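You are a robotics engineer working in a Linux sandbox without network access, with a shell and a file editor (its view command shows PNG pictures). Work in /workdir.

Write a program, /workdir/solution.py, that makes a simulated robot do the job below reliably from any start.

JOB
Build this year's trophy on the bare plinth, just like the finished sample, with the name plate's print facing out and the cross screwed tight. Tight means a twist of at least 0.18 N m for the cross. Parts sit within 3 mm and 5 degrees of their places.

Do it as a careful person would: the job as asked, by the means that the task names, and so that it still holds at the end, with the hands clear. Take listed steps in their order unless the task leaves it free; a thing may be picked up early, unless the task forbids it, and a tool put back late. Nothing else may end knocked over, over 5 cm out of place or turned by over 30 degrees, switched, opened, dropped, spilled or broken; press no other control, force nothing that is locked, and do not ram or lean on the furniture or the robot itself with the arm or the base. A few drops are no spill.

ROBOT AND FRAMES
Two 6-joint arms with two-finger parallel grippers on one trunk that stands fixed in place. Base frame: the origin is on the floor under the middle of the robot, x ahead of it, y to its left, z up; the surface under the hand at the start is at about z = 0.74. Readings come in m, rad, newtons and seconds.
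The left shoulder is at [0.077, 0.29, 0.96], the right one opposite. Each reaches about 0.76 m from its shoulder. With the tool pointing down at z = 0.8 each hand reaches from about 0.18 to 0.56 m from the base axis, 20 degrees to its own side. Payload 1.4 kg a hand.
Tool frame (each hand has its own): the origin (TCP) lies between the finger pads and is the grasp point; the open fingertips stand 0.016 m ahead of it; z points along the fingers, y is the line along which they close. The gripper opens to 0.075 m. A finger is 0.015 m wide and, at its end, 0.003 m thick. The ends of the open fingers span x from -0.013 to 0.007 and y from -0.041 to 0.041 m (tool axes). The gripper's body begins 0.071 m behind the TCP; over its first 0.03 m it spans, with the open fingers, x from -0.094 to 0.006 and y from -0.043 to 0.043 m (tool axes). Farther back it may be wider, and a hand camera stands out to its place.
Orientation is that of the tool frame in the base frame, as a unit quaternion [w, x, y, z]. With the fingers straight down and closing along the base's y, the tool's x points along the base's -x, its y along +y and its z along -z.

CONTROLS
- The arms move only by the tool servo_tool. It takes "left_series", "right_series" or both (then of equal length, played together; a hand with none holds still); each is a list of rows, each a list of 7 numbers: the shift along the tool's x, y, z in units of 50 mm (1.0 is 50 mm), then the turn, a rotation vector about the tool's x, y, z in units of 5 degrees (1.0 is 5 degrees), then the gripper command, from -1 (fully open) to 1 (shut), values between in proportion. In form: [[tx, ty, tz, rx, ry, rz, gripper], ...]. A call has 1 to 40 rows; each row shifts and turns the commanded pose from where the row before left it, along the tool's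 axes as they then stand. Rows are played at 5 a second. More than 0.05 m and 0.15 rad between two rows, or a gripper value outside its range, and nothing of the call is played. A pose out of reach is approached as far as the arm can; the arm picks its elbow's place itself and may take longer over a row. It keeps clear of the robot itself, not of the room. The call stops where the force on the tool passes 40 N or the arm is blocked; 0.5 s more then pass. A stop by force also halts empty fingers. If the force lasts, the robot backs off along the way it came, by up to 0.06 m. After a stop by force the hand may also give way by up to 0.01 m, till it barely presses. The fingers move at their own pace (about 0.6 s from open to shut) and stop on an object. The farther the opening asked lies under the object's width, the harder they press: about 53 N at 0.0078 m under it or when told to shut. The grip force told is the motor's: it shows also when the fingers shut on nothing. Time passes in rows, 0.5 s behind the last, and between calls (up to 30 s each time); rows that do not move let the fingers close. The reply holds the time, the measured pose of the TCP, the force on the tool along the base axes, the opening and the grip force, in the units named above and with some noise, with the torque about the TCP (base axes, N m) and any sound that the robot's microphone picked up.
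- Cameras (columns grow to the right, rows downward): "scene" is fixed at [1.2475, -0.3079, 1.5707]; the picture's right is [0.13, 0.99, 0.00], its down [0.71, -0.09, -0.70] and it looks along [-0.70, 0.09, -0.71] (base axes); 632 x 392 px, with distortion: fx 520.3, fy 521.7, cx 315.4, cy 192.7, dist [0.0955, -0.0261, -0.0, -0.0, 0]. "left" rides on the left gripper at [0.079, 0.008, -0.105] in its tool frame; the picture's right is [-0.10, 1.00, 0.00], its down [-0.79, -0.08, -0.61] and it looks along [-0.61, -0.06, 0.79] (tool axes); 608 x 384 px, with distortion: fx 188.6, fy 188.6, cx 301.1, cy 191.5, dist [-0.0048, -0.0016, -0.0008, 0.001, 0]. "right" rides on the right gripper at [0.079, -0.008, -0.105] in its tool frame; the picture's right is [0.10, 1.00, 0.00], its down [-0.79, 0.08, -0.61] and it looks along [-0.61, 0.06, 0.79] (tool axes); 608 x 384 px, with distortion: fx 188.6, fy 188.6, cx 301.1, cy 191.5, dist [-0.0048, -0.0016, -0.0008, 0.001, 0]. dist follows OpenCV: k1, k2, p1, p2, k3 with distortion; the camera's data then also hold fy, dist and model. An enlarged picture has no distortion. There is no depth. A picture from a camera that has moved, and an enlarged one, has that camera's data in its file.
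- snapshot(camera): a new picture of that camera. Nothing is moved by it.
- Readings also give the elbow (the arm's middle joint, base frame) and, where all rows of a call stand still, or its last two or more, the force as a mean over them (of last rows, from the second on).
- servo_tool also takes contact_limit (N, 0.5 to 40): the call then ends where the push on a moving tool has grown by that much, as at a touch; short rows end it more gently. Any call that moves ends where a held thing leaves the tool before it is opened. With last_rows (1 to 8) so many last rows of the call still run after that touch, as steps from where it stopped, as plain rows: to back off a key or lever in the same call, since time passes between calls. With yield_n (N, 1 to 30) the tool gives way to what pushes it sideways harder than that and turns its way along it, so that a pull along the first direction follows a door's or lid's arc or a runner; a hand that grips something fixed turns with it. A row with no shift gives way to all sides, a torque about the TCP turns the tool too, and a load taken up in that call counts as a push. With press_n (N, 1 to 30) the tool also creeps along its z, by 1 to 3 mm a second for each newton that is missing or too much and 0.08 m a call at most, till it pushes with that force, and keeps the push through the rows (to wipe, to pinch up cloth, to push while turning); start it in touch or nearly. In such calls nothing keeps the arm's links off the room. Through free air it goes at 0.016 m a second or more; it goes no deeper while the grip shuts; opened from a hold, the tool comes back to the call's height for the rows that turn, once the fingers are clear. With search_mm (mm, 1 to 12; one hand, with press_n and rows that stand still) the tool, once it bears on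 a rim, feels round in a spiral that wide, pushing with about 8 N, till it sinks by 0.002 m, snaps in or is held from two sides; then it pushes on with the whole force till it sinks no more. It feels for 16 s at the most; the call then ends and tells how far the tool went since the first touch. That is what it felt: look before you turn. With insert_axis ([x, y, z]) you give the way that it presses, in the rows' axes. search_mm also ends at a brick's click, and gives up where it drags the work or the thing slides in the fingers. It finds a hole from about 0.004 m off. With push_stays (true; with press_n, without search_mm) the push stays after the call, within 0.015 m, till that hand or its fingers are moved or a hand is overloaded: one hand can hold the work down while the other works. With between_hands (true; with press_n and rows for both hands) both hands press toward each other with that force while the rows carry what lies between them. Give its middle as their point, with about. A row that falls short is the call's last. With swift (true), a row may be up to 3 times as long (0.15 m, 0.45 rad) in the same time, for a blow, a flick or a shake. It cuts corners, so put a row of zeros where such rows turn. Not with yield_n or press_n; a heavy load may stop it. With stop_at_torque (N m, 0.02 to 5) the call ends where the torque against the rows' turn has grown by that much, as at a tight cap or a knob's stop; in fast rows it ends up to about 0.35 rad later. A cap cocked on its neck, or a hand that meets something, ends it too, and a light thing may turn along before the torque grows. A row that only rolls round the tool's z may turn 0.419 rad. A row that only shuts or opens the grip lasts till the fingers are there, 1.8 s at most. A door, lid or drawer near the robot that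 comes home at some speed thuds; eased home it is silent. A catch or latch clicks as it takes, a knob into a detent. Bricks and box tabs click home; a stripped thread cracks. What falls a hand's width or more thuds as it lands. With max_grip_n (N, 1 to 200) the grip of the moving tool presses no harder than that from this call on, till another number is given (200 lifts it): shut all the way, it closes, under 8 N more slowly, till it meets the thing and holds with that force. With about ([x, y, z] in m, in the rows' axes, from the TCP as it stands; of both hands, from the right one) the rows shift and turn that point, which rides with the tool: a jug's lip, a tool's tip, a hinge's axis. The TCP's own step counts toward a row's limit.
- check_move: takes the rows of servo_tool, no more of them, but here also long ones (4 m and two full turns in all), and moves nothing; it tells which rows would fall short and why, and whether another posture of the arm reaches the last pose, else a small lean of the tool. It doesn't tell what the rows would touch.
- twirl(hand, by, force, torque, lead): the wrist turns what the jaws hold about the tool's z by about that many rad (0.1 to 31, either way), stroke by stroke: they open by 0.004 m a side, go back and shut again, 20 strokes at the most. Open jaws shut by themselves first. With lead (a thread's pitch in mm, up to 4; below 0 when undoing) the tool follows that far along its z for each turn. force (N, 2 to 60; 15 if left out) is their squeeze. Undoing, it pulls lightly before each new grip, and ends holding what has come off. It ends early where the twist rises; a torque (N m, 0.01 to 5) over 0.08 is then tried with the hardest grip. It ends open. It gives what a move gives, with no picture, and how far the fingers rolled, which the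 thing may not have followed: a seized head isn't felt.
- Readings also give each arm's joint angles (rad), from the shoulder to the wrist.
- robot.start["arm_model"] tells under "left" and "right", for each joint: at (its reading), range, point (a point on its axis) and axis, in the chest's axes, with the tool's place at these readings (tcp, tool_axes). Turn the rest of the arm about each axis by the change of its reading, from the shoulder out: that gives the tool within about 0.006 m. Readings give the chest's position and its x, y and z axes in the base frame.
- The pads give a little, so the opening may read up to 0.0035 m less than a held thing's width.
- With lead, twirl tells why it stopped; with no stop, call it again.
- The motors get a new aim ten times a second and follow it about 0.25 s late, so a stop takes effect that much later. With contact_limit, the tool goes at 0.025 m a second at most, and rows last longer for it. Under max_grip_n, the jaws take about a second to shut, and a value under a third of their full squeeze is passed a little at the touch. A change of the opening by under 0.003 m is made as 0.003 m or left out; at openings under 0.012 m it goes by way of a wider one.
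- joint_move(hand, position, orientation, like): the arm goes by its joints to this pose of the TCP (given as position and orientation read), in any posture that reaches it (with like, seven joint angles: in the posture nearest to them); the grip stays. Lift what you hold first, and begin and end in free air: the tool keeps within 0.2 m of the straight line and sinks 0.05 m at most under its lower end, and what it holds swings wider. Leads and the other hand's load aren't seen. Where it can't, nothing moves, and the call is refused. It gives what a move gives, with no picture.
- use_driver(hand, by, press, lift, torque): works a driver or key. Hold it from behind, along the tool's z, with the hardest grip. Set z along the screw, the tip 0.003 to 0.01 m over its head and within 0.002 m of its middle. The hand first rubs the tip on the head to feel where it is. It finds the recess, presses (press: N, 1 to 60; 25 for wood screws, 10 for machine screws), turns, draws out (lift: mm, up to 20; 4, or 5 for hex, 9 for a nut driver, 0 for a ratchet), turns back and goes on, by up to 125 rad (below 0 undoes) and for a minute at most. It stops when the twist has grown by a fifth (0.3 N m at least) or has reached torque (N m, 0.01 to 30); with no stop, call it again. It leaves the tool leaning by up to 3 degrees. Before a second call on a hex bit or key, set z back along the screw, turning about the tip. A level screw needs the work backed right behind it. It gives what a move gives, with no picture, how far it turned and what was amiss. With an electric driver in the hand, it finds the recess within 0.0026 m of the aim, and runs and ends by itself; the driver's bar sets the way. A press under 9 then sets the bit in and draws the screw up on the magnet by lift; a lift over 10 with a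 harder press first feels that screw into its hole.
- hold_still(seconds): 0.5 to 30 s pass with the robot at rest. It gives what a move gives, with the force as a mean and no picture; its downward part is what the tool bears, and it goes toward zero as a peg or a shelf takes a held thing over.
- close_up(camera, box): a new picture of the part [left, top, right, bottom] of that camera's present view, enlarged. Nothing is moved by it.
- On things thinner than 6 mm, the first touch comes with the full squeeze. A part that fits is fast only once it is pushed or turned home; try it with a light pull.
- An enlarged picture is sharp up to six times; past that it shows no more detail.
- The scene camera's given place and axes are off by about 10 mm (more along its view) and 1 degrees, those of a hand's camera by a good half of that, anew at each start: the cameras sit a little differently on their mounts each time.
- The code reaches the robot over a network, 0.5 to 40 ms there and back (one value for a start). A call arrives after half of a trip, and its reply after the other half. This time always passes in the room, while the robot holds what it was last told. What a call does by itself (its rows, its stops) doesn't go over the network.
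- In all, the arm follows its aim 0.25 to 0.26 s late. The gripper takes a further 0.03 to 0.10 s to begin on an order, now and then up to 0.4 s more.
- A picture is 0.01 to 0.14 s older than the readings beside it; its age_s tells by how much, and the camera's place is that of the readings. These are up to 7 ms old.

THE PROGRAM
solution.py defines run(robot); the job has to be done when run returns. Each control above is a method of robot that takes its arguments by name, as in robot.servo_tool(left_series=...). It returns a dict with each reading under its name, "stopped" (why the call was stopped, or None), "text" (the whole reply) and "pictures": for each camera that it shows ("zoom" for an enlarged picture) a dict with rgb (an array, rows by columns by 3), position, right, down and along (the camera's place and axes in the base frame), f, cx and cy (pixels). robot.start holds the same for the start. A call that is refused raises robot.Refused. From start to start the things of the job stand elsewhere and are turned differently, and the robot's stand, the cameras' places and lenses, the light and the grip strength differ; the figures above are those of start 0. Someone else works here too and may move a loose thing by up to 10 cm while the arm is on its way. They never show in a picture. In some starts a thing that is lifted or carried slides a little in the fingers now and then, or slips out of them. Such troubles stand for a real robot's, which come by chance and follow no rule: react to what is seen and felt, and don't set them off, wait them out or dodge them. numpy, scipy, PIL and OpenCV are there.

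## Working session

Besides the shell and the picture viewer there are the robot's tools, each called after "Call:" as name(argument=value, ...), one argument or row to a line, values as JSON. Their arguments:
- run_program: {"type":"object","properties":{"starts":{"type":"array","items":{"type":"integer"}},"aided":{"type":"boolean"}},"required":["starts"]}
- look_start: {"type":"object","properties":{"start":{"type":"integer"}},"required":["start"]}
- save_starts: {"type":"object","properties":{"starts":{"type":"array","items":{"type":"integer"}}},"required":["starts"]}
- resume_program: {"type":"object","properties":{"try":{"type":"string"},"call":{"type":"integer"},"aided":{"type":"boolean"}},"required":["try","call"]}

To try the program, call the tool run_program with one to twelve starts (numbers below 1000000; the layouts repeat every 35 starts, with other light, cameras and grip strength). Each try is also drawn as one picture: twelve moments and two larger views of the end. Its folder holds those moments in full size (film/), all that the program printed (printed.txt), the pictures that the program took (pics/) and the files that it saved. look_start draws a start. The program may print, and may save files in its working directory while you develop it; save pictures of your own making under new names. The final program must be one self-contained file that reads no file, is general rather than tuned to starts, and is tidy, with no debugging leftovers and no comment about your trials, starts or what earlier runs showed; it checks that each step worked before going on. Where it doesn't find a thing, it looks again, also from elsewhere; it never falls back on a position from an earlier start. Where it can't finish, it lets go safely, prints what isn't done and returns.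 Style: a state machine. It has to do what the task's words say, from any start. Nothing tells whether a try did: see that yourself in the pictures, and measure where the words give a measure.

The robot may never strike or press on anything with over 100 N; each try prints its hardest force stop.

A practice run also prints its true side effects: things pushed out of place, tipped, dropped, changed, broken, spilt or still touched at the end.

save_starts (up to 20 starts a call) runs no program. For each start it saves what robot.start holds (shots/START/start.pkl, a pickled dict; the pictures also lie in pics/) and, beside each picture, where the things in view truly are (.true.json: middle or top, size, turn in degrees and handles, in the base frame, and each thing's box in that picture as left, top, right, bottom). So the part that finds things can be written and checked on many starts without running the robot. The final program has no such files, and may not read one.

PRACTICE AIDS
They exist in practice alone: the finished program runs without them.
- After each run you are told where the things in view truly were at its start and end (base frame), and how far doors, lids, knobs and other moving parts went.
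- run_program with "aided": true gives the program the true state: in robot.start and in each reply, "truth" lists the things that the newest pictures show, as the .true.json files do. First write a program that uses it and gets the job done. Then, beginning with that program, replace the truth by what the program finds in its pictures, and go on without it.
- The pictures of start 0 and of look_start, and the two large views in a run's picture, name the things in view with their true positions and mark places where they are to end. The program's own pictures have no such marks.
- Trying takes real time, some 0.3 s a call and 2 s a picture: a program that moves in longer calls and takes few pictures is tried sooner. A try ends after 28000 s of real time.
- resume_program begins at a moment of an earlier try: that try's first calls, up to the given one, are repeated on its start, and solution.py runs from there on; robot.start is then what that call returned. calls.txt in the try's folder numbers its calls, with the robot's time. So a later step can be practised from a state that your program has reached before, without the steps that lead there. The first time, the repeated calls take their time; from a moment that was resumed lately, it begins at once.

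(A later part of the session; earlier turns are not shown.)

```bash
cd /workdir; cat dev/f_find.py
```

```text
# ---------------------------------------------------------------- finding things in pictures

def twist(frame):
    return np.concatenate([frame[..., :3, 3], turn_vector(frame[..., :3, :3])], -1)


def nudged(frame, change):
    return frame @ pose(turn(change[3:]), change[:3])


def fit_fingers(view, opening, mount):
    """The tool's pose in its camera's frame, tried from several distances."""
    pieces, fits = fingers(opening)[:6], []
    for nearer in np.arange(-18, 19, 6) * MM:
        guess = shifted(inverse(mount), (0, 0, -nearer))
        _, frame = sighted(view, [(pieces, "dark")], guess, 0.2)
        roots = apply(frame, block((-90, 15), (-80, 80), (-22, -60)))
        fits.append(Fit([(view, pieces, "dark", [roots])], pose(guess[:3, :3], frame[:3, 3]), [0.01] * 6))
    return max(fits, key=lambda fit: fit.support - 0.1 * fit.error)


def front_of_plinth(built):
    """The brass at the plinth's front: the slot's rim, and the plate once it stands in it."""
    return SLOT_RIM + ([apply(goal_on_plinth("name plate"), PLATE_TOP)] if "name plate" in built else [])


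def fit_plinth(view, guess, shift, tilt, covers=(), built=()):
    """The plinth's pose in the camera's frame, from a guess that may be off by a shift and a tilt."""
    spread, swing = [shift] * 3 + [tilt] * 3, 2 * (shift / np.linalg.norm(guess[:3, 3]) + tilt)
    front, fits = front_of_plinth(built), []
    stack = [np.vstack(placed(name)) for name in built if name != "name plate"]

    def hidden(frame, pieces):
        return list(covers) + [apply(frame, piece) for piece in stack + pieces]

    for body, reaches in (([(PLINTH_BLOCK, "dark")], (10, 5, -3)), ([], (-20, -14, -8, -5)), ([(PLINTH_FACE, "grey")], (4, -4))):
        _, frame = sighted(view, body + [(front, "brass")], guess, swing)
        if shift > 0.004:
            frame = Fit([(view, *mark, hidden(frame, front[1:])) for mark in body] + [(view, front, "brass", hidden(frame, []))],
                        frame, spread, (30, 15, 8)).frame
        marks = [(view, pieces, material, hidden(frame, front[1:] + ROD))
                 for pieces, material in ((PLINTH_FACE, None), (SLOT_RIM, "brass"), (SLOT, None))]
        frame = Fit(marks[:2], frame, spread, reaches).frame
        fits.append(Fit(marks + [(view, ROD + ROD_TIP, None, hidden(frame, front[1:]))], frame, spread, (-4, -3, -2)))
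        if fits[-1].support > 0.93:
            break
    return max(fits, key=lambda fit: fit.support)


def share(view, material, pieces, frame):
    """How much of a shape's silhouette shows a material."""
    mask = silhouette(view, pieces, frame)
    return float(view.maps[material][mask].mean()) if mask.any() else 0.0


def dark_blocks(view, table):
    """Places of the dark patches on the table that are about as large as a plinth, nearest first."""
    places = []
    for blob in blobs(grown(grown(view.maps["dark"] > 0.5, -1), 1), 150):
        place = view.on_plane(centroid(blob), table + 0.02)
        size = silhouette(view, PLINTH_BLOCK, inverse(view.camera) @ pose(None, place + 0.01 * UP)).sum()
        if 0.3 * size < blob.sum() < 2.8 * size and view.maps["table"][grown(blob, 4) & ~grown(blob, 2)].mean() > 0.5:
            places.append(place)
    return sorted(places, key=np.linalg.norm)


def first_plinth_fit(view, place, built=()):
    """Fits a plinth that is turned any way; None unless it fits well and its rod is as bare or as full as told."""
    guesses = [inverse(view.camera) @ pose(turn([0, 0, yaw]), place + 0.01 * UP) @ pose(None, (0.008, 0, 0))
               for yaw in np.arange(0, 360, 15) * DEG]
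    marks = [(PLINTH_BLOCK, "dark"), (front_of_plinth(built), "brass")]
    ranked = sorted((sighted(view, marks, guess, 0.1) for guess in guesses), key=lambda found: -found[0])
    fit = max((fit_plinth(view, frame, 0.015, 0.04, (), built) for _, frame in ranked[:3]), key=lambda fit: fit.support)
    shown = [share(view, STACK[name].material, placed(name), fit.frame) > 0.4 for name in ("round foot", "cone", "crown")]
    note('first',place,fit.support,shown,fit=(PLINTH_BLOCK,fit.frame))
    return fit if fit.support > (0.65 if built else 0.85) and shown[1] == ("cone" in built) and shown[2] >= ("crown" in built) else None


class Calibration:
    """Fits the arms' errors and the plinth's pose to sightings of the plinth.

    The values: for each arm six joint offsets, the flex of three joints and six for its camera's mount;
    then two for the tilt of the robot's stand and four for the plinth.
    """

    USUAL = np.r_[np.zeros(6), 0.001, 0.003, 0.005]
    SPREAD = np.array([0.02, 0.02, 0.02, 0.05, 0.04, 0.04, 0.001, 0.004, 0.008])

    def __init__(self, arms, table):
        self.arms, self.table = arms, table
        self.hands, self.sightings = {}, {arm: [] for arm in arms}
        self.values = np.r_[np.tile(np.r_[self.USUAL, np.zeros(6)], 2), np.zeros(6)]
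        self.plinth = None

    @staticmethod
    def whitener(fit, shift, tilt):
        return np.linalg.inv(np.linalg.cholesky(fit.covariance + np.diag([shift ** 2] * 3 + [tilt ** 2] * 3)))

    def add_fingers(self, arm, fit):
        self.hands[arm] = fit.frame, self.whitener(fit, 0.0001, 0.002)
        arm.mount = inverse(fit.frame)

    def add_plinth(self, arm, fit):
        if self.plinth is None:
            seen = arm.camera @ fit.frame
            self.values[32:] = *seen[:2, 3], self.table + PLINTH_HEIGHT, bearing(seen[:3, 0])
        self.sightings[arm].append((arm.links.copy(), inverse(fit.frame), self.whitener(fit, 0.0006, 0.003)))
        self.values = least_squares(self.misses, self.values, loss="soft_l1", f_scale=2, x_scale=0.01, max_nfev=25).x
        self.adopt(self.values)

    def adopt(self, values):
        middle = np.mean([arm.linkage.base for arm in self.arms], 0)
        for arm, own in zip(self.arms, values[:30].reshape(2, 15)):
            arm.offsets, arm.flex = own[:6], np.r_[0, own[6:9], 0, 0]
            arm.mount = inverse(nudged(self.hands[arm][0], own[9:]))
            arm.linkage.stand = pose(turn([*values[30:32], 0]), middle) @ pose(None, -middle)
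        self.plinth = standing(*values[32:])

    def sighting_misses(self, arm):
        if not self.sightings[arm]:
            return np.zeros((0, 6))
        links, unseen, whiteners = map(np.array, zip(*self.sightings[arm]))
        errors = unseen @ np.linalg.inv(arm.linkage.forward(arm.bent(links)) @ arm.mount) @ self.plinth
        return (whiteners @ twist(errors)[..., None])[..., 0]

    def misses(self, values):
        self.adopt(values)
        rows = [values[30:32] / 0.03, [(values[34] - self.table - PLINTH_HEIGHT) / 0.005]]
        for arm, own in zip(self.arms, values[:30].reshape(2, 15)):
            rows += [(own[:9] - self.USUAL) / self.SPREAD, self.hands[arm][1] @ own[9:], self.sighting_misses(arm).ravel()]
        return np.concatenate(rows)

    def agreeing(self, arm):
        """How many of an arm's sightings the fitted model explains."""
        return int(np.sum(np.linalg.norm(self.sighting_misses(arm), axis=1) < 8))


def fit_thing(view, shape, guess, shift, tilt, covers=()):
    """A thing's pose in the camera's frame, from a guess that may be off by a shift and a tilt."""
    spread = [shift] * 3 + [*np.broadcast_to(tilt, 3)]
    middle = apply(guess, shape.middle)
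    _, swung = sighted(view, [(shape.pieces, shape.material)], guess, 1.5 * shift / np.linalg.norm(middle))
    found = shifted(guess, apply(swung, shape.middle) - middle)
    outer = [(view, shape.pieces, shape.material, covers)]
    features = outer + [(view, [detail], None, covers) for detail in shape.details
                        if -unit(middle) @ guess[:3, 2] > 0.15]
    starts = [guess, found, Fit(outer, found, spread, (16, 8)).frame]
    return max((Fit(features, start, spread, (-7, -5, -3, -2)) for start in starts), key=lambda fit: fit.support)


def fit_hand(view, guess, opening, shape, hold, covers):
    """The other arm's tool pose in the camera's frame, from the joint outline of its fingers and what they hold."""
    pieces, load = fingers(opening)[:6], [apply(hold, piece) for piece in shape.pieces]
    _, swung = sighted(view, [(load + pieces, "dark"), (load, shape.material)], guess, 0.012 / np.linalg.norm(guess[:3, 3]))
    starts = [guess, shifted(guess, (swung - guess)[:3, 3])]
    return max((Fit([(view, pieces + load, None, covers)], start, [0.005] * 3 + [0.02] * 3, (-16, -12, -8, -5, -3)) for start in starts),
               key=lambda fit: fit.support)


def patches(view, least):
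    """The patches of yellow and white on the table, with their holes filled."""
    mask = np.uint8(grown(grown(view.maps["yellow"] + view.maps["white"] > 0.5, 1), -1) & view.over_table)
    cv2.drawContours(mask, cv2.findContours(mask, cv2.RETR_EXTERNAL, cv2.CHAIN_APPROX_SIMPLE)[0], -1, 1, cv2.FILLED)
    return blobs(mask, least)


def identify(view, patch, table, names, covers):
    """Which of the named things lies on the table where a patch is, and its pose; None unless one clearly fits best."""
    into, middle, ranked = inverse(view.camera), centroid(patch), []
    white, occupied = view.maps["yellow"][patch].mean() < 0.3, patch | (view.maps["table"] < 0.5)
    for name, rest in ((name, rest) for name in names if (AT_REST[name].material == "white") == white for rest in rests(name)):
        shape = AT_REST[name]
        height = table + apply(rest, shape.middle)[2]
        place = view.on_plane(middle, height)
        frame = shifted(rest, (*place[:2], table))
        mask = silhouette(view, shape.pieces, into @ frame)
        if 0.4 * patch.sum() < mask.sum() < 2.5 * patch.sum():
            for _ in range(1 if view.over_table[mask].all() else 4):
                frame = shifted(frame, place - view.on_plane(centroid(mask & view.over_table), height))
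                mask = silhouette(view, shape.pieces, into @ frame)
            ranked.append((np.sum(mask & occupied) / np.sum(mask | patch), name, frame))
    found, tried = {}, Counter()
    for _, name, frame in sorted(ranked, key=lambda guess: -guess[0]):
        if tried[name] < 3 and tried.total() < 6:
            tried[name] += 1
            fit = fit_thing(view, AT_REST[name], into @ frame, 0.004, looseness(name, frame, 0.1), covers)
            mask = silhouette(view, AT_REST[name].pieces, fit.frame)
            score = min(np.sum(mask & occupied) / np.sum(mask | patch), fit.support)
            if name not in found or score > found[name][0]:
                found[name] = score, name, frame, view.camera @ fit.frame
    best = sorted(found.values(), key=lambda guess: -guess[0])
    if best: note('identify',[(f[1],round(float(f[0]),2)) for f in best[:2]],fit=(AT_REST[best[0][1]].pieces,into@best[0][3]))
    if not best or best[0][0] < max([0.75] + [guess[0] + 0.1 for guess in best[1:]]):
        return None
    _, name, frame, seen = best[0]
    height, middle = apply(frame, AT_REST[name].middle)[2], apply(seen, AT_REST[name].middle)
    frame = followed(frame, seen, AT_REST[name].middle)
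    if name == "name plate" and print_reversed(view, into @ seen):
        frame = frame @ pose(turn(np.pi * UP))
    return name, shifted(frame, view.on_plane(view.project(apply(into, middle)), height) - middle)


def print_reversed(view, frame):
    """Does the name plate clearly bear its print on the face that should be blank, as far as this view tells?"""
    facing = unit(apply(inverse(frame), (0, 0, 0)))[0]
    along, up = np.meshgrid(np.linspace(-31, 31, 186), np.linspace(11, 32, 63))
    pixels = view.project(apply(frame, np.stack([np.full(up.shape, 1.5 * np.sign(facing)), along, up], -1) * MM))
    face = np.log(cv2.remap(view.rgb[..., 0], *np.float32(pixels).transpose(2, 0, 1), cv2.INTER_LINEAR) + 6)
    ink = np.mean(cv2.morphologyEx(face, cv2.MORPH_BLACKHAT, np.ones((11, 11))) > 0.2)
    legible = abs(facing) * view.focal / np.linalg.norm(frame[:3, 3]) > 1200 and view.contains(pixels).all()
    note('print',facing,abs(facing) * view.focal / np.linalg.norm(frame[:3, 3]),legible,ink)
    return legible and (ink < 0.01 if facing < 0 else ink > 0.1)


def looseness(name, frame, yaw):
    """How far a resting thing may be turned from a guess, about each of its own axes."""
    return 0.01 + yaw * np.abs(frame[2, :3]) * (name not in STACK or abs(frame[2, 2]) < 0.95)


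def followed(frame, seen, middle):
    """A resting pose, moved and turned about the upright to where its thing was seen."""
    turned = pose(turn(turn_vector(seen[:3, :3] @ frame[:3, :3].T) * UP) @ frame[:3, :3])
    return shifted(turned, apply(seen, middle) - apply(turned, middle))


def fit_rod(view, frame, lowest, reach, covers=()):
    """Moves a guess of the plinth's pose sideways until the bare part of its rod meets two straight edges."""
    step, axis, tip = 0.1 * MM, frame[:3, 2], apply(frame, ROD_LENGTH * UP)
    side = unit(np.cross(axis, tip))
    depths = np.arange(3 * MM, ROD_LENGTH - lowest, 0.25 * MM)
    middles = view.project(tip - depths[:, None] * axis)
    visible = view.contains(middles, 3)
    for cover in covers:
        visible &= ~within(hull_of(view, cover), middles)
    depths = depths[visible]
    if len(depths) < 8:
        raise Trouble("the rod is hidden")
    width, count = round(2 * ROD_RADIUS / step), int((reach + ROD_RADIUS) / step) + 8
    best = (-1.0, None)
    for slant in np.arange(-0.03, 0.0301, max(0.002, 0.2 * MM / np.ptp(depths))):
        offsets = np.arange(-count, count + 1) * step + slant * (depths[:, None] - depths.mean())
        at = view.project(tip - depths[:, None, None] * axis + offsets[..., None] * side).astype(np.float32)
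        strip = cv2.blur(cv2.remap(view.rgb, at[..., 0], at[..., 1], cv2.INTER_LINEAR, None, cv2.BORDER_REPLICATE), (1, 21))
        steep = np.linalg.norm(strip[:, 2:] - strip[:, :-2], axis=2)
        edges = cv2.dilate(ramp(steep - cv2.blur(steep, (15, 1)), 0.5, 5), np.ones((1, 3)))
        scores = np.sqrt(edges[:, width:] * edges[:, :-width]).mean(0)
        if scores.max() > best[0]:
            best = scores.max(), slant, (np.argmax(scores) + 1 + width / 2 - count) * step
    score, slant, offset = best
    pivot, lean = tip - depths.mean() * axis, turn(slant * np.cross(side, axis))
    guess = pose(lean, pivot - lean @ pivot + offset * side) @ frame
    bare = np.vstack([circle(ROD_RADIUS, ROD_LENGTH - depth) for depth in depths[[0, -1]]])
    fit = Fit([(view, [bare], None, covers)], guess, [0.003] * 3 + [0.01] * 3, (-3, -2))
    fit.score = score
    return fit


def fit_tip(view, frame, reach, covers=()):
    """Moves a guess of the plinth's pose until the top of its full stack, and then the rod's tip, meet their edges."""
    neck, crown = placed("neck"), placed("crown")
    middle, starts = apply(frame, crown[0].mean(0)), [frame]
    for marks in ([(crown, "white"), (neck, "brass")], [(neck, "brass")]):
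        _, swung = sighted(view, marks, frame, 1.5 * reach / np.linalg.norm(middle))
        starts += [shifted(frame, apply(swung, crown[0].mean(0)) - middle + lift * frame[:3, 2]) for lift in (0, -0.003, 0.003)]
    fits = [Fit([(view, neck + crown, None, covers)], start, [0.003] * 3 + [0.004] * 3, (-12, -9, -7, -5, -4)) for start in starts]
    stack = max(fits, key=lambda fit: fit.support)
    covers = list(covers) + [apply(stack.frame, piece * [0.85, 0.85, 1] - 0.0015 * UP) for piece in crown[-2:]]
    tip = Fit([(view, ROD_TIP, None, covers)], stack.frame, [0.0008] * 3 + [0.0005] * 3, (-5, -4, -3, -2))
    note(fit=(neck+crown,stack.frame))
    return tip if tip.support > 0.6 else stack
```

```bash
cd /workdir; cat dev/g_plan.py
```

```text
# ---------------------------------------------------------------- the table, and ways to take things

TABLE = 0.74
TALLEST = 0.25              # nothing on the table stands higher than this
GRID = np.mgrid[0.14:0.87:0.04, -0.72:0.73:0.04].reshape(2, -1).T       # places at which the table is looked at
POST_OPENING = 26 * MM      # lets the fingers swing freely about the top of the cross
APPROACH = 0.045            # the hand comes straight down from this far above a grasp


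def footprint(points):
    """The least upright box around some points."""
    (x, y), (length, width), degrees = cv2.minAreaRect(np.float32(points[:, :2]) * 1000)
    return prism(x * MM, y * MM, points[:, 2].max(), length * MM, width * MM, degrees * DEG)


def solid(shape, frame):
    """The obstacle that a thing makes."""
    points = apply(frame, shape.points)
    if (isinstance(shape, TurnedPart) or shape is CROSS) and abs(frame[2, 2]) > 0.95:
        return prism(*frame[:2, 3], points[:, 2].max(), radius=shape.radius)
    return footprint(points)


class Bench:
    """What is known of the table and the things on it."""

    def __init__(self):
        self.table = TABLE
        self.bare = np.zeros(len(GRID), bool)       # where the table's top has been seen
        self.plinth = self.sample = None
        self.plinth_lost = False
        self.loose = {}                             # poses of the things that lie on the table
        self.last_seen = {}                         # their last known poses, which outlast a loss
        self.built = []                             # names of the things that are in place on the plinth
        self.holder_empty = False
        self.clutter = []                           # obstacles for whatever else was seen

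    def enter(self, name, frame):
        self.loose[name] = self.last_seen[name] = frame
        self.clutter = [thing for thing in self.clutter if distances([thing], frame[:3, 3]) > 0.005]

    def add_clutter(self, obstacle):
        """Of two estimates of one thing, the lower one is kept."""
        same = [thing for thing in self.clutter if np.linalg.norm(thing[:2] - obstacle[:2]) < 0.025]
        self.clutter = [thing for thing in self.clutter if np.linalg.norm(thing[:2] - obstacle[:2]) >= 0.025]
        self.clutter.append(min(same + [obstacle], key=lambda thing: thing[2]))

    @property
    def grid(self):
        return np.c_[GRID, np.full(len(GRID), self.table)]

    def room(self):
        """The table, and walls to either side beyond which there may be anything."""
        sides = np.r_[GRID[self.bare, 1], -0.62, 0.5]
        return [prism(0.5, 0, self.table, 1.4, 3.0), prism(0.5, sides.min() - 0.5, 2.0, 2.0, 1.0),
                prism(0.5, sides.max() + 0.5, 2.0, 2.0, 1.0)]

    def unknown(self):
        """The obstacles while it is not known what stands where."""
        return self.obstacles() + [prism(0.8, 0, self.table + TALLEST, 0.9, 3.0), prism(0.5, 0, self.table + 0.06, 1.0, 3.0)]

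    def covers(self, camera, name, place):
        """The other things that stand between a camera and a place, in the camera's frame."""
        solids = [apply(frame, AT_REST[other].points) for other, frame in self.loose.items() if other != name]
        solids += [apply(self.plinth, np.vstack(placed(other))) for other in self.built
                   if other != name and (name not in self.built or other == "name plate")]
        if name not in self.built:
            solids += [apply(self.plinth, piece) for piece in PLINTH_BLOCK + ROD]
        solids = [apply(inverse(camera), points) for points in solids]
        return [points for points in solids if points[:, 2].min() > 0.005
                and np.linalg.norm(points.mean(0)) < np.linalg.norm(place - camera[:3, 3])]

    def trophies(self, without=()):
        """The obstacles that the plinth, what is built on it and the sample make."""
        found = []
        for plinth, names in ((self.plinth, set(self.built) - set(without)), (self.sample, SHAPES)):
            if plinth is not None:
                found += [footprint(apply(plinth, PLINTH_POINTS))]
                found += [solid(SHAPES[name], plinth @ goal_on_plinth(name)) for name in names]
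        if self.plinth is not None and "rod" not in without:
            found.append(prism(*apply(self.plinth, ROD_LENGTH * UP), radius=ROD_RADIUS))
        return found

    def things(self, without=()):
        return (self.clutter + self.trophies(without)
                + [solid(AT_REST[name], frame) for name, frame in self.loose.items() if name not in without])

    def obstacles(self, without=()):
        return self.room() + self.things(without)

    def free_spots(self, name):
        near = cdist(GRID, GRID) < 0.06
        return self.grid[(near @ self.bare.astype(int) >= 7) & (distances(self.things([name]), self.grid) > 0.05)]


def pinching(point, floor, heading, lean):
    """The tool's pose with its pads over a point and its lowest corner at a height."""
    axes = leaning(heading, lean)
    position = point - axes @ PAD_POINT
    position[2] = floor - np.min(FINGER_CORNERS @ axes[2])
    return pose(axes, position)


def heading_of(tool):
    return wrap(bearing(tool[:3, 1]) - np.pi / 2)


def lean_of(tool):
    return float(np.arctan2(-tool[2, 0], -tool[2, 2]))


def carrying(frame, hold, heading):
    """The tool's pose that holds a thing at a pose, turned about the thing's upright to give a heading."""
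    swing = heading - heading_of(frame @ inverse(hold))
    return pose(turn(swing * UP) @ frame[:3, :3], frame[:3, 3]) @ inverse(hold)


def outward_of(arm, frame):
    return bearing(frame[:3, 3] - arm.linkage.base)


def workable(arm, tools, lifts, slack=0.07):
    """For each tool pose: does the arm reach it at all these heights above it?"""
    lifted = np.stack([shifted(np.array(tools), lift * UP) for lift in lifts], 1)
    return arm.linkage.slack(arm.posture(lifted)).min(1) > slack


def grasp_choices(name, frame, outward):
    """Families of tool poses that take a resting thing: the opening that they need, and each pose with its cost."""
    place, leans = frame[:3, 3], np.arange(-24, 64, 3) * DEG

    def family(point, floor, headings, best_lean, weight, extra=0.0):
        return [(pinching(point, floor, heading, lean), weight * abs(lean - best_lean * DEG) + abs(wrap(heading - outward)) + extra)
                for lean in leans for heading in headings]

    if name == "name plate":
        ahead = bearing(frame[:3, 0]) + np.array([0, np.pi])
        return [(WIDEST, family(place, place[2] + 18 * MM, ahead, 39, 4) + family(place, place[2] + 27 * MM, ahead, 39, 4, 2)),
                (0.022, family(place, place[2] + 20 * MM, ahead + np.pi / 2, 24, 2, 1))]
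    if name == "cross":
        along = bearing(frame[:3, 2]) + np.array([0, np.pi])
        bar, middle = apply(frame, [26 * MM * UP, CROSS.middle])
        return [(0.048, family(bar, bar[2] - 4.5 * MM, along, -6, 4)),
                (0.058, family(middle, bar[2] - 4.5 * MM, along + np.pi / 2, 30, 2, 1))]
    part, headings = STACK[name], outward + np.arange(-135, 136, 15) * DEG
    return [(min(WIDEST, part.width + 0.016), family(place, place[2] + part.pinch, headings, 44, 6)
             + family(place, place[2] + part.waist - 0.001, headings[7:12], 44, 6, 2))]


def deliverable(arm, bench, name, holds, opening):
    """For each way of holding a thing: can the arm bring it to its place on the plinth?"""
    if name == "name plate":
        tools = bench.plinth @ goal_on_plinth(name) @ np.linalg.inv(holds)
        good = workable(arm, tools, (0, 0.05))
        for lift in (0, 0.03):
            postures = arm.posture(shifted(tools[good], lift * UP))
            good[good] = arm.clearance(postures, bench.obstacles([name]), opening, alone=True) > 0.006
        return good
    tip = bench.plinth @ pose(None, ROD_LENGTH * UP)
    tools = [carrying(tip, hold, outward_of(arm, tip)) for hold in holds]
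    steep = np.array([lean_of(tool) > (60 if name == "cross" else 33) * DEG and abs(tool[2, 1]) < 0.3 for tool in tools])
    return steep & workable(arm, tools, (0.04, 0, -0.01) if name == "cross" else (0.04, 0, -0.05))


Grasp = namedtuple("Grasp", "cost arm hold opening direct")


def plan_grasps(arms, bench, name, frame):
    """The ways to take a thing, the best first. Those that lead straight to its place come before all others."""
    grasps, things, shape = [], bench.things([name]) + bench.room()[1:], SHAPES[name]
    marks = apply(frame, (shape.middle + shape.corners) / 2)
    for arm in arms:
        for opening, choices in grasp_choices(name, frame, outward_of(arm, frame)):
            tools, costs = map(np.array, zip(*choices))
            keep = workable(arm, tools, (0, APPROACH), 0.015)
            if not keep.any():
                continue
            tools, holds, postures = tools[keep], np.linalg.inv(tools[keep]) @ frame, arm.posture(tools[keep])
            gaps = np.minimum(*(arm.clearance(arm.posture(shifted(tools, lift * UP)), things, opening, alone=True)
                                for lift in (0, APPROACH)))
            heights = arm.clearance(postures, bench.room()[:1], opening, alone=True)
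            hidden = sum(weight * ~arm.sees(arm.posture(shifted(tools, lift * UP)), marks, things, opening, True).all(1)
                         for lift, weight in ((APPROACH, 4), (0.004, 2)))
            direct = deliverable(arm, bench, name, holds, opening)
            reach = np.linalg.norm(frame[:2, 3] - arm.linkage.base[:2])
            cramped = (250 * np.maximum(0.02 - gaps, 0) + 60 * np.maximum(0.08 - arm.linkage.slack(postures), 0)
                       + 500 * np.maximum(0.003 - heights, 0))
            costs = costs[keep] + cramped + hidden + 3 * reach + 20 * ~direct
            grasps += [Grasp(costs[index], arm, holds[index], opening, direct[index])
                       for index in np.flatnonzero((gaps > 0.003) & (heights > 0.0005) & (direct | (name != "name plate")))]
    return sorted(grasps, key=lambda grasp: grasp.cost)


def plan_relay(arm, bench, name, hold, lay):
    """A pose on free table in which the arm can leave a thing lying as it lay, for a better grasp."""
    shape, arms = SHAPES[name], (arm, arm.other)
    rest = resting(shape, lay[:3, :3])
    frames = np.array([standing(*spot, yaw) @ rest for spot in bench.free_spots(name) for yaw in np.arange(0, 360, 20) * DEG]
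                      ).reshape(-1, 4, 4)
    frames = frames[workable(arm, frames @ inverse(hold), (0, APPROACH), 0.12)]
    gaps = arm.clearance(arm.posture(frames @ inverse(hold)), bench.things([name]) + bench.room()[1:], arm.opening + 0.016, True)
    frames, gaps = frames[gaps > 0.015], gaps[gaps > 0.015]
    costs = [min(6 * abs(np.linalg.norm(frame[:2, 3] - each.linkage.base[:2]) - 0.42)
                 + np.hypot(*frame[:2, 2]) * abs(wrap(bearing(frame[:3, 2]) - outward_of(each, frame))) for each in arms)
             + 0.5 * abs(wrap(heading_of(frame @ inverse(hold)) - outward_of(arm, frame))) - 50 * min(gap, 0.04)
             for frame, gap in zip(frames, gaps)]
    trials = [(grasp.cost, index) for index in np.argsort(costs)[:10]
              for grasp in plan_grasps(arms, bench, name, frames[index])[:1]]
    if not trials:
        raise Trouble("there is no free place to put the %s" % name)
    return frames[min(trials)[1]]


def turning_grip(cross, heading, lean, lift=0.0):
    """The tool's pose on the top of the cross as it stands on the rod."""
    return pinching(cross[:3, 3], cross[2, 3] + 33 * MM + lift, heading, lean)


def plan_strokes(arms, bench, cross):
    """The arm, the lean and the range of headings that leave most room for quarter turns of the cross."""
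    best = []
    for arm, lean in ((arm, lean) for arm in arms for lean in np.array([55, 62, 69]) * DEG):
        headings = outward_of(arm, cross) + np.arange(-70, 71, 5) * DEG
        postures = arm.posture(np.array([turning_grip(cross, heading, lean) for heading in headings]))
        gaps = arm.clearance(postures, bench.obstacles(SHAPES), POST_OPENING, alone=True)
        room = np.minimum(np.minimum(2 * arm.linkage.slack(postures), 0.3), np.nan_to_num(gaps) * 25)
        best += [(room[low:low + 21].min() - 0.002 * abs(low - 4) - 0.3 * (lean - 55 * DEG), arm, lean, headings[low:low + 21])
                 for low in range(9)]
    room, *choice = max(best, key=lambda choice: choice[0])
    if room < -0.08:
        raise Trouble("neither arm can turn the cross")
    return choice


def plan_hold_down(arm, bench, sweep):
    """The pose in which a shut hand bears on the plinth, clear of the other arm's postures."""
    points = apply(bench.plinth, block((-8, -35), (-46, 46), (0,)))
    choices = [(pinching(point, point[2], outward_of(arm, bench.plinth) + aside, lean), abs(lean - 0.6) + abs(aside) / 2 + index // 2)
               for index, point in enumerate(points) for lean in np.arange(20, 61, 5) * DEG for aside in np.arange(-70, 71, 10) * DEG]
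    tools, costs = map(np.array, zip(*choices))
    keep = workable(arm, tools, (0, APPROACH))
    gaps = np.inf
    for lift in (0.012, APPROACH):
        postures = arm.posture(shifted(tools[keep], lift * UP))
        gaps = np.minimum(gaps, np.minimum(arm.clearance(postures, bench.obstacles(), 0.0, alone=True) + 0.01,
                                           arm.apart(postures, arm.other, sweep, 0.0)))
    if not np.any(gaps > 0.012):
        raise Trouble("the %s hand has no room to hold the plinth down" % arm.side)
    return tools[keep][np.argmin(costs[keep] - 200 * np.minimum(gaps, 0.021))]
```

```bash
cd /workdir; cat dev/h_sight.py
```

```text
# ---------------------------------------------------------------- looking about

def around(obstacle, height):
    """A ring of points a little outside an obstacle."""
    return circle(np.hypot(*obstacle[3:5]) + obstacle[6] + 0.01, height, 8) + [*obstacle[:2], 0]


def well_inside(shown):
    """The places of the grid that are shown together with their four neighbours."""
    return shown & (~shown @ (cdist(GRID, GRID) < 0.05) == 0)


class Lookout:
    """Finds out where the hands and the things truly are."""

    def __init__(self, arms, bench):
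        self.arms, self.bench = arms, bench
        self.random = np.random.default_rng(1)

    def rest_posture(self, arm, variant=0):
        sign = np.sign(arm.linkage.base[1])
        heading, lean, x, y = ((-0.15, 0.35, 0.26, 0.31), (-0.5, 0.45, 0.29, 0.22), (0.1, 0.15, 0.25, 0.27))[variant % 3]
        return arm.posture(pose(leaning(sign * heading, lean), (x, sign * y, self.bench.table + 0.32)))

    def rest(self, arm, obstacles):
        if np.abs(arm.joints - self.rest_posture(arm)).max() > 0.1:
            arm.go(self.rest_posture(arm), obstacles)

    def viewpoints(self, arm, obstacles, low, high, count, towards=None):
        """Random postures that are clear of the obstacles, with the TCP between two corners."""
        places = self.random.uniform(low, high, (count, 3))
        aims = places - arm.linkage.base if towards is None else towards - places
        headings = np.arctan2(aims[:, 1], aims[:, 0]) + self.random.uniform(-0.8, 0.8, count)
        leans = self.random.uniform(*((-0.3, 0.6) if towards is None else (0, 1.1)), count)
        postures = arm.posture(np.array([pose(leaning(*angles), place) for place, *angles in zip(places, headings, leans)]))
        postures = postures[arm.linkage.slack(postures) > 0.12]
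        return postures[arm.clearance(postures, obstacles) > 0.03]

    def high_viewpoints(self, arm, count, towards=None):
        """Viewpoints on the arm's own side that are safe whatever stands on the table."""
        near, far = np.sort(np.sign(arm.linkage.base[1]) * np.array([-0.1, 0.42]))
        return self.viewpoints(arm, self.bench.unknown(), (0.2, near, self.bench.table + 0.2),
                               (0.55 if towards is not None else 0.66, far, self.bench.table + 0.38), count, towards)

    def measure_hand(self, arm, calibration):
        for variant in range(3):
            arm.go(self.rest_posture(arm, variant), self.bench.unknown())
            view = arm.look(apply(arm.tool, block((7,), (-45, 45), (16, -20))))
            fit = fit_fingers(view, arm.opening, arm.mount)
            note('fingers',fit.support,fit.error,twist(inverse(arm.mount)@inverse(fit.frame))/MM)
            if fit.support > 0.8:
                return calibration.add_fingers(arm, fit)
        raise Trouble("the %s fingers were not found in their camera's picture" % arm.side)

    def find_plinth(self):
        """Searches for the plinth that is being built on. Returns the arm that sees it, and its fit."""
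        bench = self.bench
        for variant in (1, 2, 0):
            for arm in self.arms:
                arm.go(self.rest_posture(arm, variant), bench.unknown())
                for place in dark_blocks(arm.look(), bench.table)[:3]:
                    if bench.sample is None or np.linalg.norm(place - bench.sample[:3, 3]) > 0.05:
                        fit = first_plinth_fit(arm.look(place + PLINTH_POINTS, 1.8), place, bench.built)
                        if fit:
                            return arm, fit
        raise Trouble("the plinth was not found")

    def find_plinth_again(self):
        arm, fit = self.find_plinth()
        self.bench.plinth, self.bench.plinth_lost = self.upright(arm.camera, fit.frame), False

    def calibrate(self):
        """Looks at the plinth from many postures to learn how each arm's readings are off."""
        bench, obstacles = self.bench, self.bench.unknown()
        for arm in self.arms:
            self.rest(arm, obstacles)
        calibration = Calibration(self.arms, bench.table)
        for arm in self.arms:
            self.measure_hand(arm, calibration)
        calibration.add_plinth(*self.find_plinth())
        for arm in self.arms:
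            self.rest(arm.other, obstacles)
            used, points = [arm.joints], apply(calibration.plinth, PLINTH_POINTS)
            postures = self.high_viewpoints(arm, 3000, points.mean(0))
            postures = postures[arm.sees(postures, points).all(1)]
            while calibration.agreeing(arm) < 7:
                if len(used) > 14 or not len(postures):
                    raise Trouble("the sightings of the plinth disagree")
                apart = np.linalg.norm(postures[:, None] - used, axis=2).min(1)
                used.append(postures[np.argsort(apart)[int(len(apart) * (0.5 if len(used) < 2 else 0.95))]])
                arm.go(used[-1], obstacles)
                doubt = 1 / (1 + calibration.agreeing(arm))
                view = arm.look(apply(calibration.plinth, PLINTH_POINTS), 1.25 + 0.7 * doubt)
                fit = fit_plinth(view, inverse(arm.camera) @ calibration.plinth, 0.015 * doubt, 0.04 * doubt)
                note(arm.side,fit.support,twist(inverse(calibration.plinth)@arm.camera@fit.frame)/MM)
                if fit.support > 0.85:
                    calibration.add_plinth(arm, fit)
        bench.plinth = calibration.plinth
        bench.table = bench.plinth[2, 3] - PLINTH_HEIGHT
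        note('cal',calibration.values/MM,*[np.linalg.norm(calibration.sighting_misses(a),axis=1) for a in self.arms])

    def find_sample(self, arm, view):
        bench = self.bench
        for place in dark_blocks(view, bench.table):
            if np.linalg.norm(place - bench.plinth[:3, 3]) > 0.1:
                close = arm.look(np.vstack([place + PLINTH_POINTS, place + 0.2 * UP]), 1.4)
                fit = first_plinth_fit(close, place, list(SHAPES))
                if fit:
                    return self.upright(arm.camera, fit.frame)
        return None

    def upright(self, camera, frame):
        """A plinth's pose on the table, from its pose in a camera's frame."""
        seen = camera @ frame
        return standing(*seen[:2, 3], self.bench.table + PLINTH_HEIGHT, bearing(seen[:3, 0]))

    @staticmethod
    def legible(eyes, points):
        """For each eye and point on the table: is the view near and steep enough to tell what lies there?"""
        return np.sum((points - eyes) ** 2, -1) < 0.9 * (eyes - points)[..., 2]

    def in_view(self, arm, points, obstacles):
        return arm.sees(arm.joints, points, obstacles)[0] & self.legible(arm.camera[:3, 3], points)

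    def scan(self, arm):
        """Brings the bench up to date with all that one wide picture shows. Returns the places of unexplained things."""
        bench, view, into = self.bench, arm.look(), inverse(arm.camera)
        if bench.sample is None:
            bench.sample = self.find_sample(arm, view)
        tall, eye = bench.trophies(), arm.camera[:3, 3]
        shown = self.in_view(arm, bench.grid, tall)
        columns, rows = view.project(apply(into, bench.grid[shown])).T.astype(int)
        bench.bare[shown] |= view.maps["table"][rows.clip(0, view.height - 1), columns.clip(0, view.width - 1)] > 0.8
        known, confirmed, leads = np.zeros((view.height, view.width), bool), [], []

        def zone_of(pieces, frame):
            distance = np.linalg.norm(apply(frame, pieces[0]).mean(0) - eye)
            return grown(silhouette(view, pieces, into @ frame), int(view.focal * 0.005 / distance) + 1)

        filled = view.maps["yellow"] + view.maps["white"] > 0.5
        bench.clutter = [thing for thing in bench.clutter if not self.in_view(arm, around(thing, bench.table), tall).all()
                         or filled[zone_of([around(thing, bench.table)], np.eye(4))].mean() > 0.03]
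        for name, frame in list(bench.loose.items()):
            shape, zone = AT_REST[name], zone_of(AT_REST[name].pieces, frame)
            if not self.in_view(arm, apply(frame, shape.corners), bench.things([name])).all():
                known |= zone
            elif view.maps[shape.material][zone].sum() > 0.4 * silhouette(view, shape.pieces, into @ frame).sum():
                known |= zone
                confirmed.append(name)
            else:
                note('gone',name)
                del bench.loose[name]
        for patch in patches(view, 12):
            place = view.on_plane(centroid(patch), bench.table + 0.008)
            rim = grown(patch, 3) & ~grown(patch, 1)
            if (known[patch].mean() < 0.3 and view.maps["table"][rim].mean() > 0.3 and self.legible(eye, place)
                    and unblocked(eye[None], place[None], tall, 0.003)[0] and not self.examine(arm, view, patch, confirmed)):
                leads.append(place)
        return leads

    def examine(self, arm, view, patch, confirmed):
        """Takes a close look at an unexplained patch, and enters it as one of the job's things (True) or as clutter."""
        bench = self.bench
        edge = np.argwhere(grown(patch, 2) & ~grown(patch, 1))[:, ::-1]
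        spread = np.array([view.on_plane(pixel, bench.table) for pixel in edge])
        middle = view.on_plane(centroid(patch), bench.table)
        if arm.sees(arm.joints, spread, bench.trophies()).mean() < 0.5 or np.ptp(spread, axis=0).max() > 0.2:
            return False
        close = arm.look(spread, 1.6)
        pixel = close.project(apply(inverse(arm.camera), middle))
        near = sorted(patches(close, 0.3 * patch.sum()), key=lambda other: np.linalg.norm(centroid(other) - pixel))
        names = [name for name in AT_REST if name not in confirmed + bench.built and (name != "holder" or bench.holder_empty)]
        covers = arm.finger_covers() + bench.covers(arm.camera, None, middle + 0.03 * unit(arm.camera[:3, 3] - middle))
        found = identify(close, near[0], bench.table, names, covers) if near else None
        if found:
            bench.enter(*found)
            confirmed.append(found[0])
            return True
        if not view.contains(edge, 1).all() or view.maps["table"][edge[:, 1], edge[:, 0]].mean() < 0.55:
            return False
        sight = middle - arm.camera[:3, 3]
        depth = np.ptp(spread @ level(bearing(sight)))
        height = min(depth * -sight[2] / np.hypot(*sight[:2]), np.ptp(spread, axis=0).max())
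        bench.add_clutter(footprint(spread + height * UP))
        note('clutter',footprint(spread + height * UP))
        return False

    def survey(self, wanted, hint=None):
        """Looks over the table from fresh viewpoints until the wanted things are found.

        With a hint it looks near that place first; without one it goes on until little is left unseen.
        """
        bench = self.bench
        reach = np.min([np.linalg.norm(GRID - arm.linkage.base[:2], axis=1) for arm in self.arms], 0)
        worth, doubt = 1.0 * (reach < 0.74) * (np.abs(GRID[:, 1]) < 0.62), np.full(len(GRID), 6.0)
        if hint is not None:
            worth *= 1 + 30 * (np.linalg.norm(GRID - hint[:2], axis=1) < 0.14)
        for arm in self.arms:
            self.rest(arm, bench.obstacles())
        choices = []
        for arm in self.arms:
            postures = self.high_viewpoints(arm, 2000)[:250]
            eyes = (arm.linkage.forward(postures) @ arm.mount)[:, None, :3, 3]
            shown = self.legible(eyes, bench.grid) & arm.sees(postures, bench.grid, alone=True)
            choices += [(arm, *choice) for choice in zip(postures, well_inside(shown))]
        for _ in range(14):
            arm, posture, expected = choices.pop(int(np.argmax([worth @ choice[2] for choice in choices])))
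            found = all(name in bench.loose for name in wanted)
            if found and (hint is not None or bench.sample is not None and worth @ expected < 25):
                break
            self.rest(arm.other, bench.unknown())
            arm.go(posture, bench.unknown())
            leads = self.scan(arm)
            note('survey',arm.side,arm.camera[:3,3],worth@expected,len(bench.loose),np.array(leads)[:,:2].tolist() if leads else '')
            worth *= np.where(well_inside(self.in_view(arm, bench.grid, bench.trophies())), 0.05, np.where(expected, 0.5, 1))
            for lead in leads:
                near = np.linalg.norm(GRID - lead[:2], axis=1) < 0.04
                worth[near], doubt[near] = doubt[near], doubt[near] / 3

    def measure(self, arm, name, frame, shift, tilt=0.01, border=1.5):
        """A thing's pose as this arm now sees it, or None if it is not near the given pose."""
        shape = (AT_REST if name in self.bench.loose else SHAPES)[name]
        view = arm.look(apply(frame, shape.corners + np.sign(shape.corners - shape.middle) * shift), border)
        covers = arm.finger_covers() + self.bench.covers(arm.camera, name, frame[:3, 3])
        fit = fit_thing(view, shape, inverse(arm.camera) @ frame, shift, tilt, covers)
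        note('measure',name,fit.support,share(view,shape.material,shape.pieces,fit.frame),(twist(inverse(frame)@arm.camera@fit.frame)/MM).round(1),fit=(shape.pieces,fit.frame))
        if name == "name plate" and name in self.bench.built and print_reversed(view, fit.frame):
            return None
        return arm.camera @ fit.frame if fit.support > 0.55 else None

    def misplacement(self, arm, plinth, name, yaw=0.0):
        """How far a thing is from its place on the plinth, along and about its own axes; None if it is not seen there."""
        goal = arm.camera @ plinth @ goal_on_plinth(name) @ pose(turn(yaw * UP))
        seen = self.measure(arm, name, goal, 0.005 if name == "cross" else 0.003, (0.02, 0.02, 0.1))
        return None if seen is None else twist(inverse(goal) @ seen)

    def watch(self, watcher, across, postures):
        """Puts an arm where it sees the whole trophy across a heading, clear of the other arm's postures.

        Returns the plinth's pose in its camera's frame.
        """
        bench = self.bench
        tip = apply(bench.plinth, ROD_LENGTH * UP)
        points = np.vstack([apply(bench.plinth, PLINTH_POINTS), tip - 0.02 * UP, tip + circle(0.025, 0.02, 6)])
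        choices = self.viewpoints(watcher, bench.obstacles(), tip + [-0.25, -0.3, -0.02], tip + [0.1, 0.3, 0.15], 6000, tip)
        choices = choices[watcher.sees(choices, points, alone=True).all(1) & watcher.sees(choices, points[:-6]).all(1)]
        choices = choices[watcher.apart(choices, watcher.other, postures) > 0.035]
        if not len(choices):
            raise Trouble("the %s arm finds no place to watch the rod from" % watcher.side)
        sights = tip - (watcher.linkage.forward(choices) @ watcher.mount)[:, :3, 3]
        lengths = np.linalg.norm(sights, axis=1)
        behind = tip + sights * (tip[2] - bench.table) / np.maximum(-sights[:, 2:], 0.01)
        plain = (cdist(behind, bench.grid[bench.bare]) < 0.05).sum(1) > 3
        plain &= unblocked(behind, tip + 0.2 * sights, bench.things(["rod"]), 0.03)
        costs = (np.abs(np.abs(wrap(np.arctan2(sights[:, 1], sights[:, 0]) - across)) - np.pi / 2) * 3
                 + np.abs(np.arcsin(-sights[:, 2] / lengths) - 20 * DEG) * 3 + lengths * 8 - 0.9 * plain)
        note('watch',len(choices),plain[np.argmin(costs)],costs.min(),sights[np.argmin(costs)],across/DEG)
        watcher.go(choices[np.argmin(costs)], bench.obstacles())
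        return self.measure_plinth(watcher)

    def face_trophy(self, arm):
        """Puts an arm in front of the trophy and the other at rest. Returns the plinth's pose in its camera's frame."""
        self.rest(arm.other, self.bench.obstacles())
        return self.watch(arm, bearing(self.bench.plinth[:3, 1]) - 0.4 * np.sign(arm.linkage.base[1]), [arm.other.joints])

    def measure_plinth(self, arm):
        bench = self.bench
        view = arm.look(apply(bench.plinth, PLINTH_POINTS), 1.3)
        fit = fit_plinth(view, inverse(arm.camera) @ bench.plinth, 0.006, 0.015, arm.finger_covers(), bench.built)
        note('plinth',fit.support,twist(inverse(bench.plinth)@arm.camera@fit.frame)/MM,fit=(PLINTH_FACE,fit.frame))
        bench.plinth_lost = fit.support < 0.6
        if bench.plinth_lost:
            raise Trouble("the plinth is not where it was")
        return fit.frame
```

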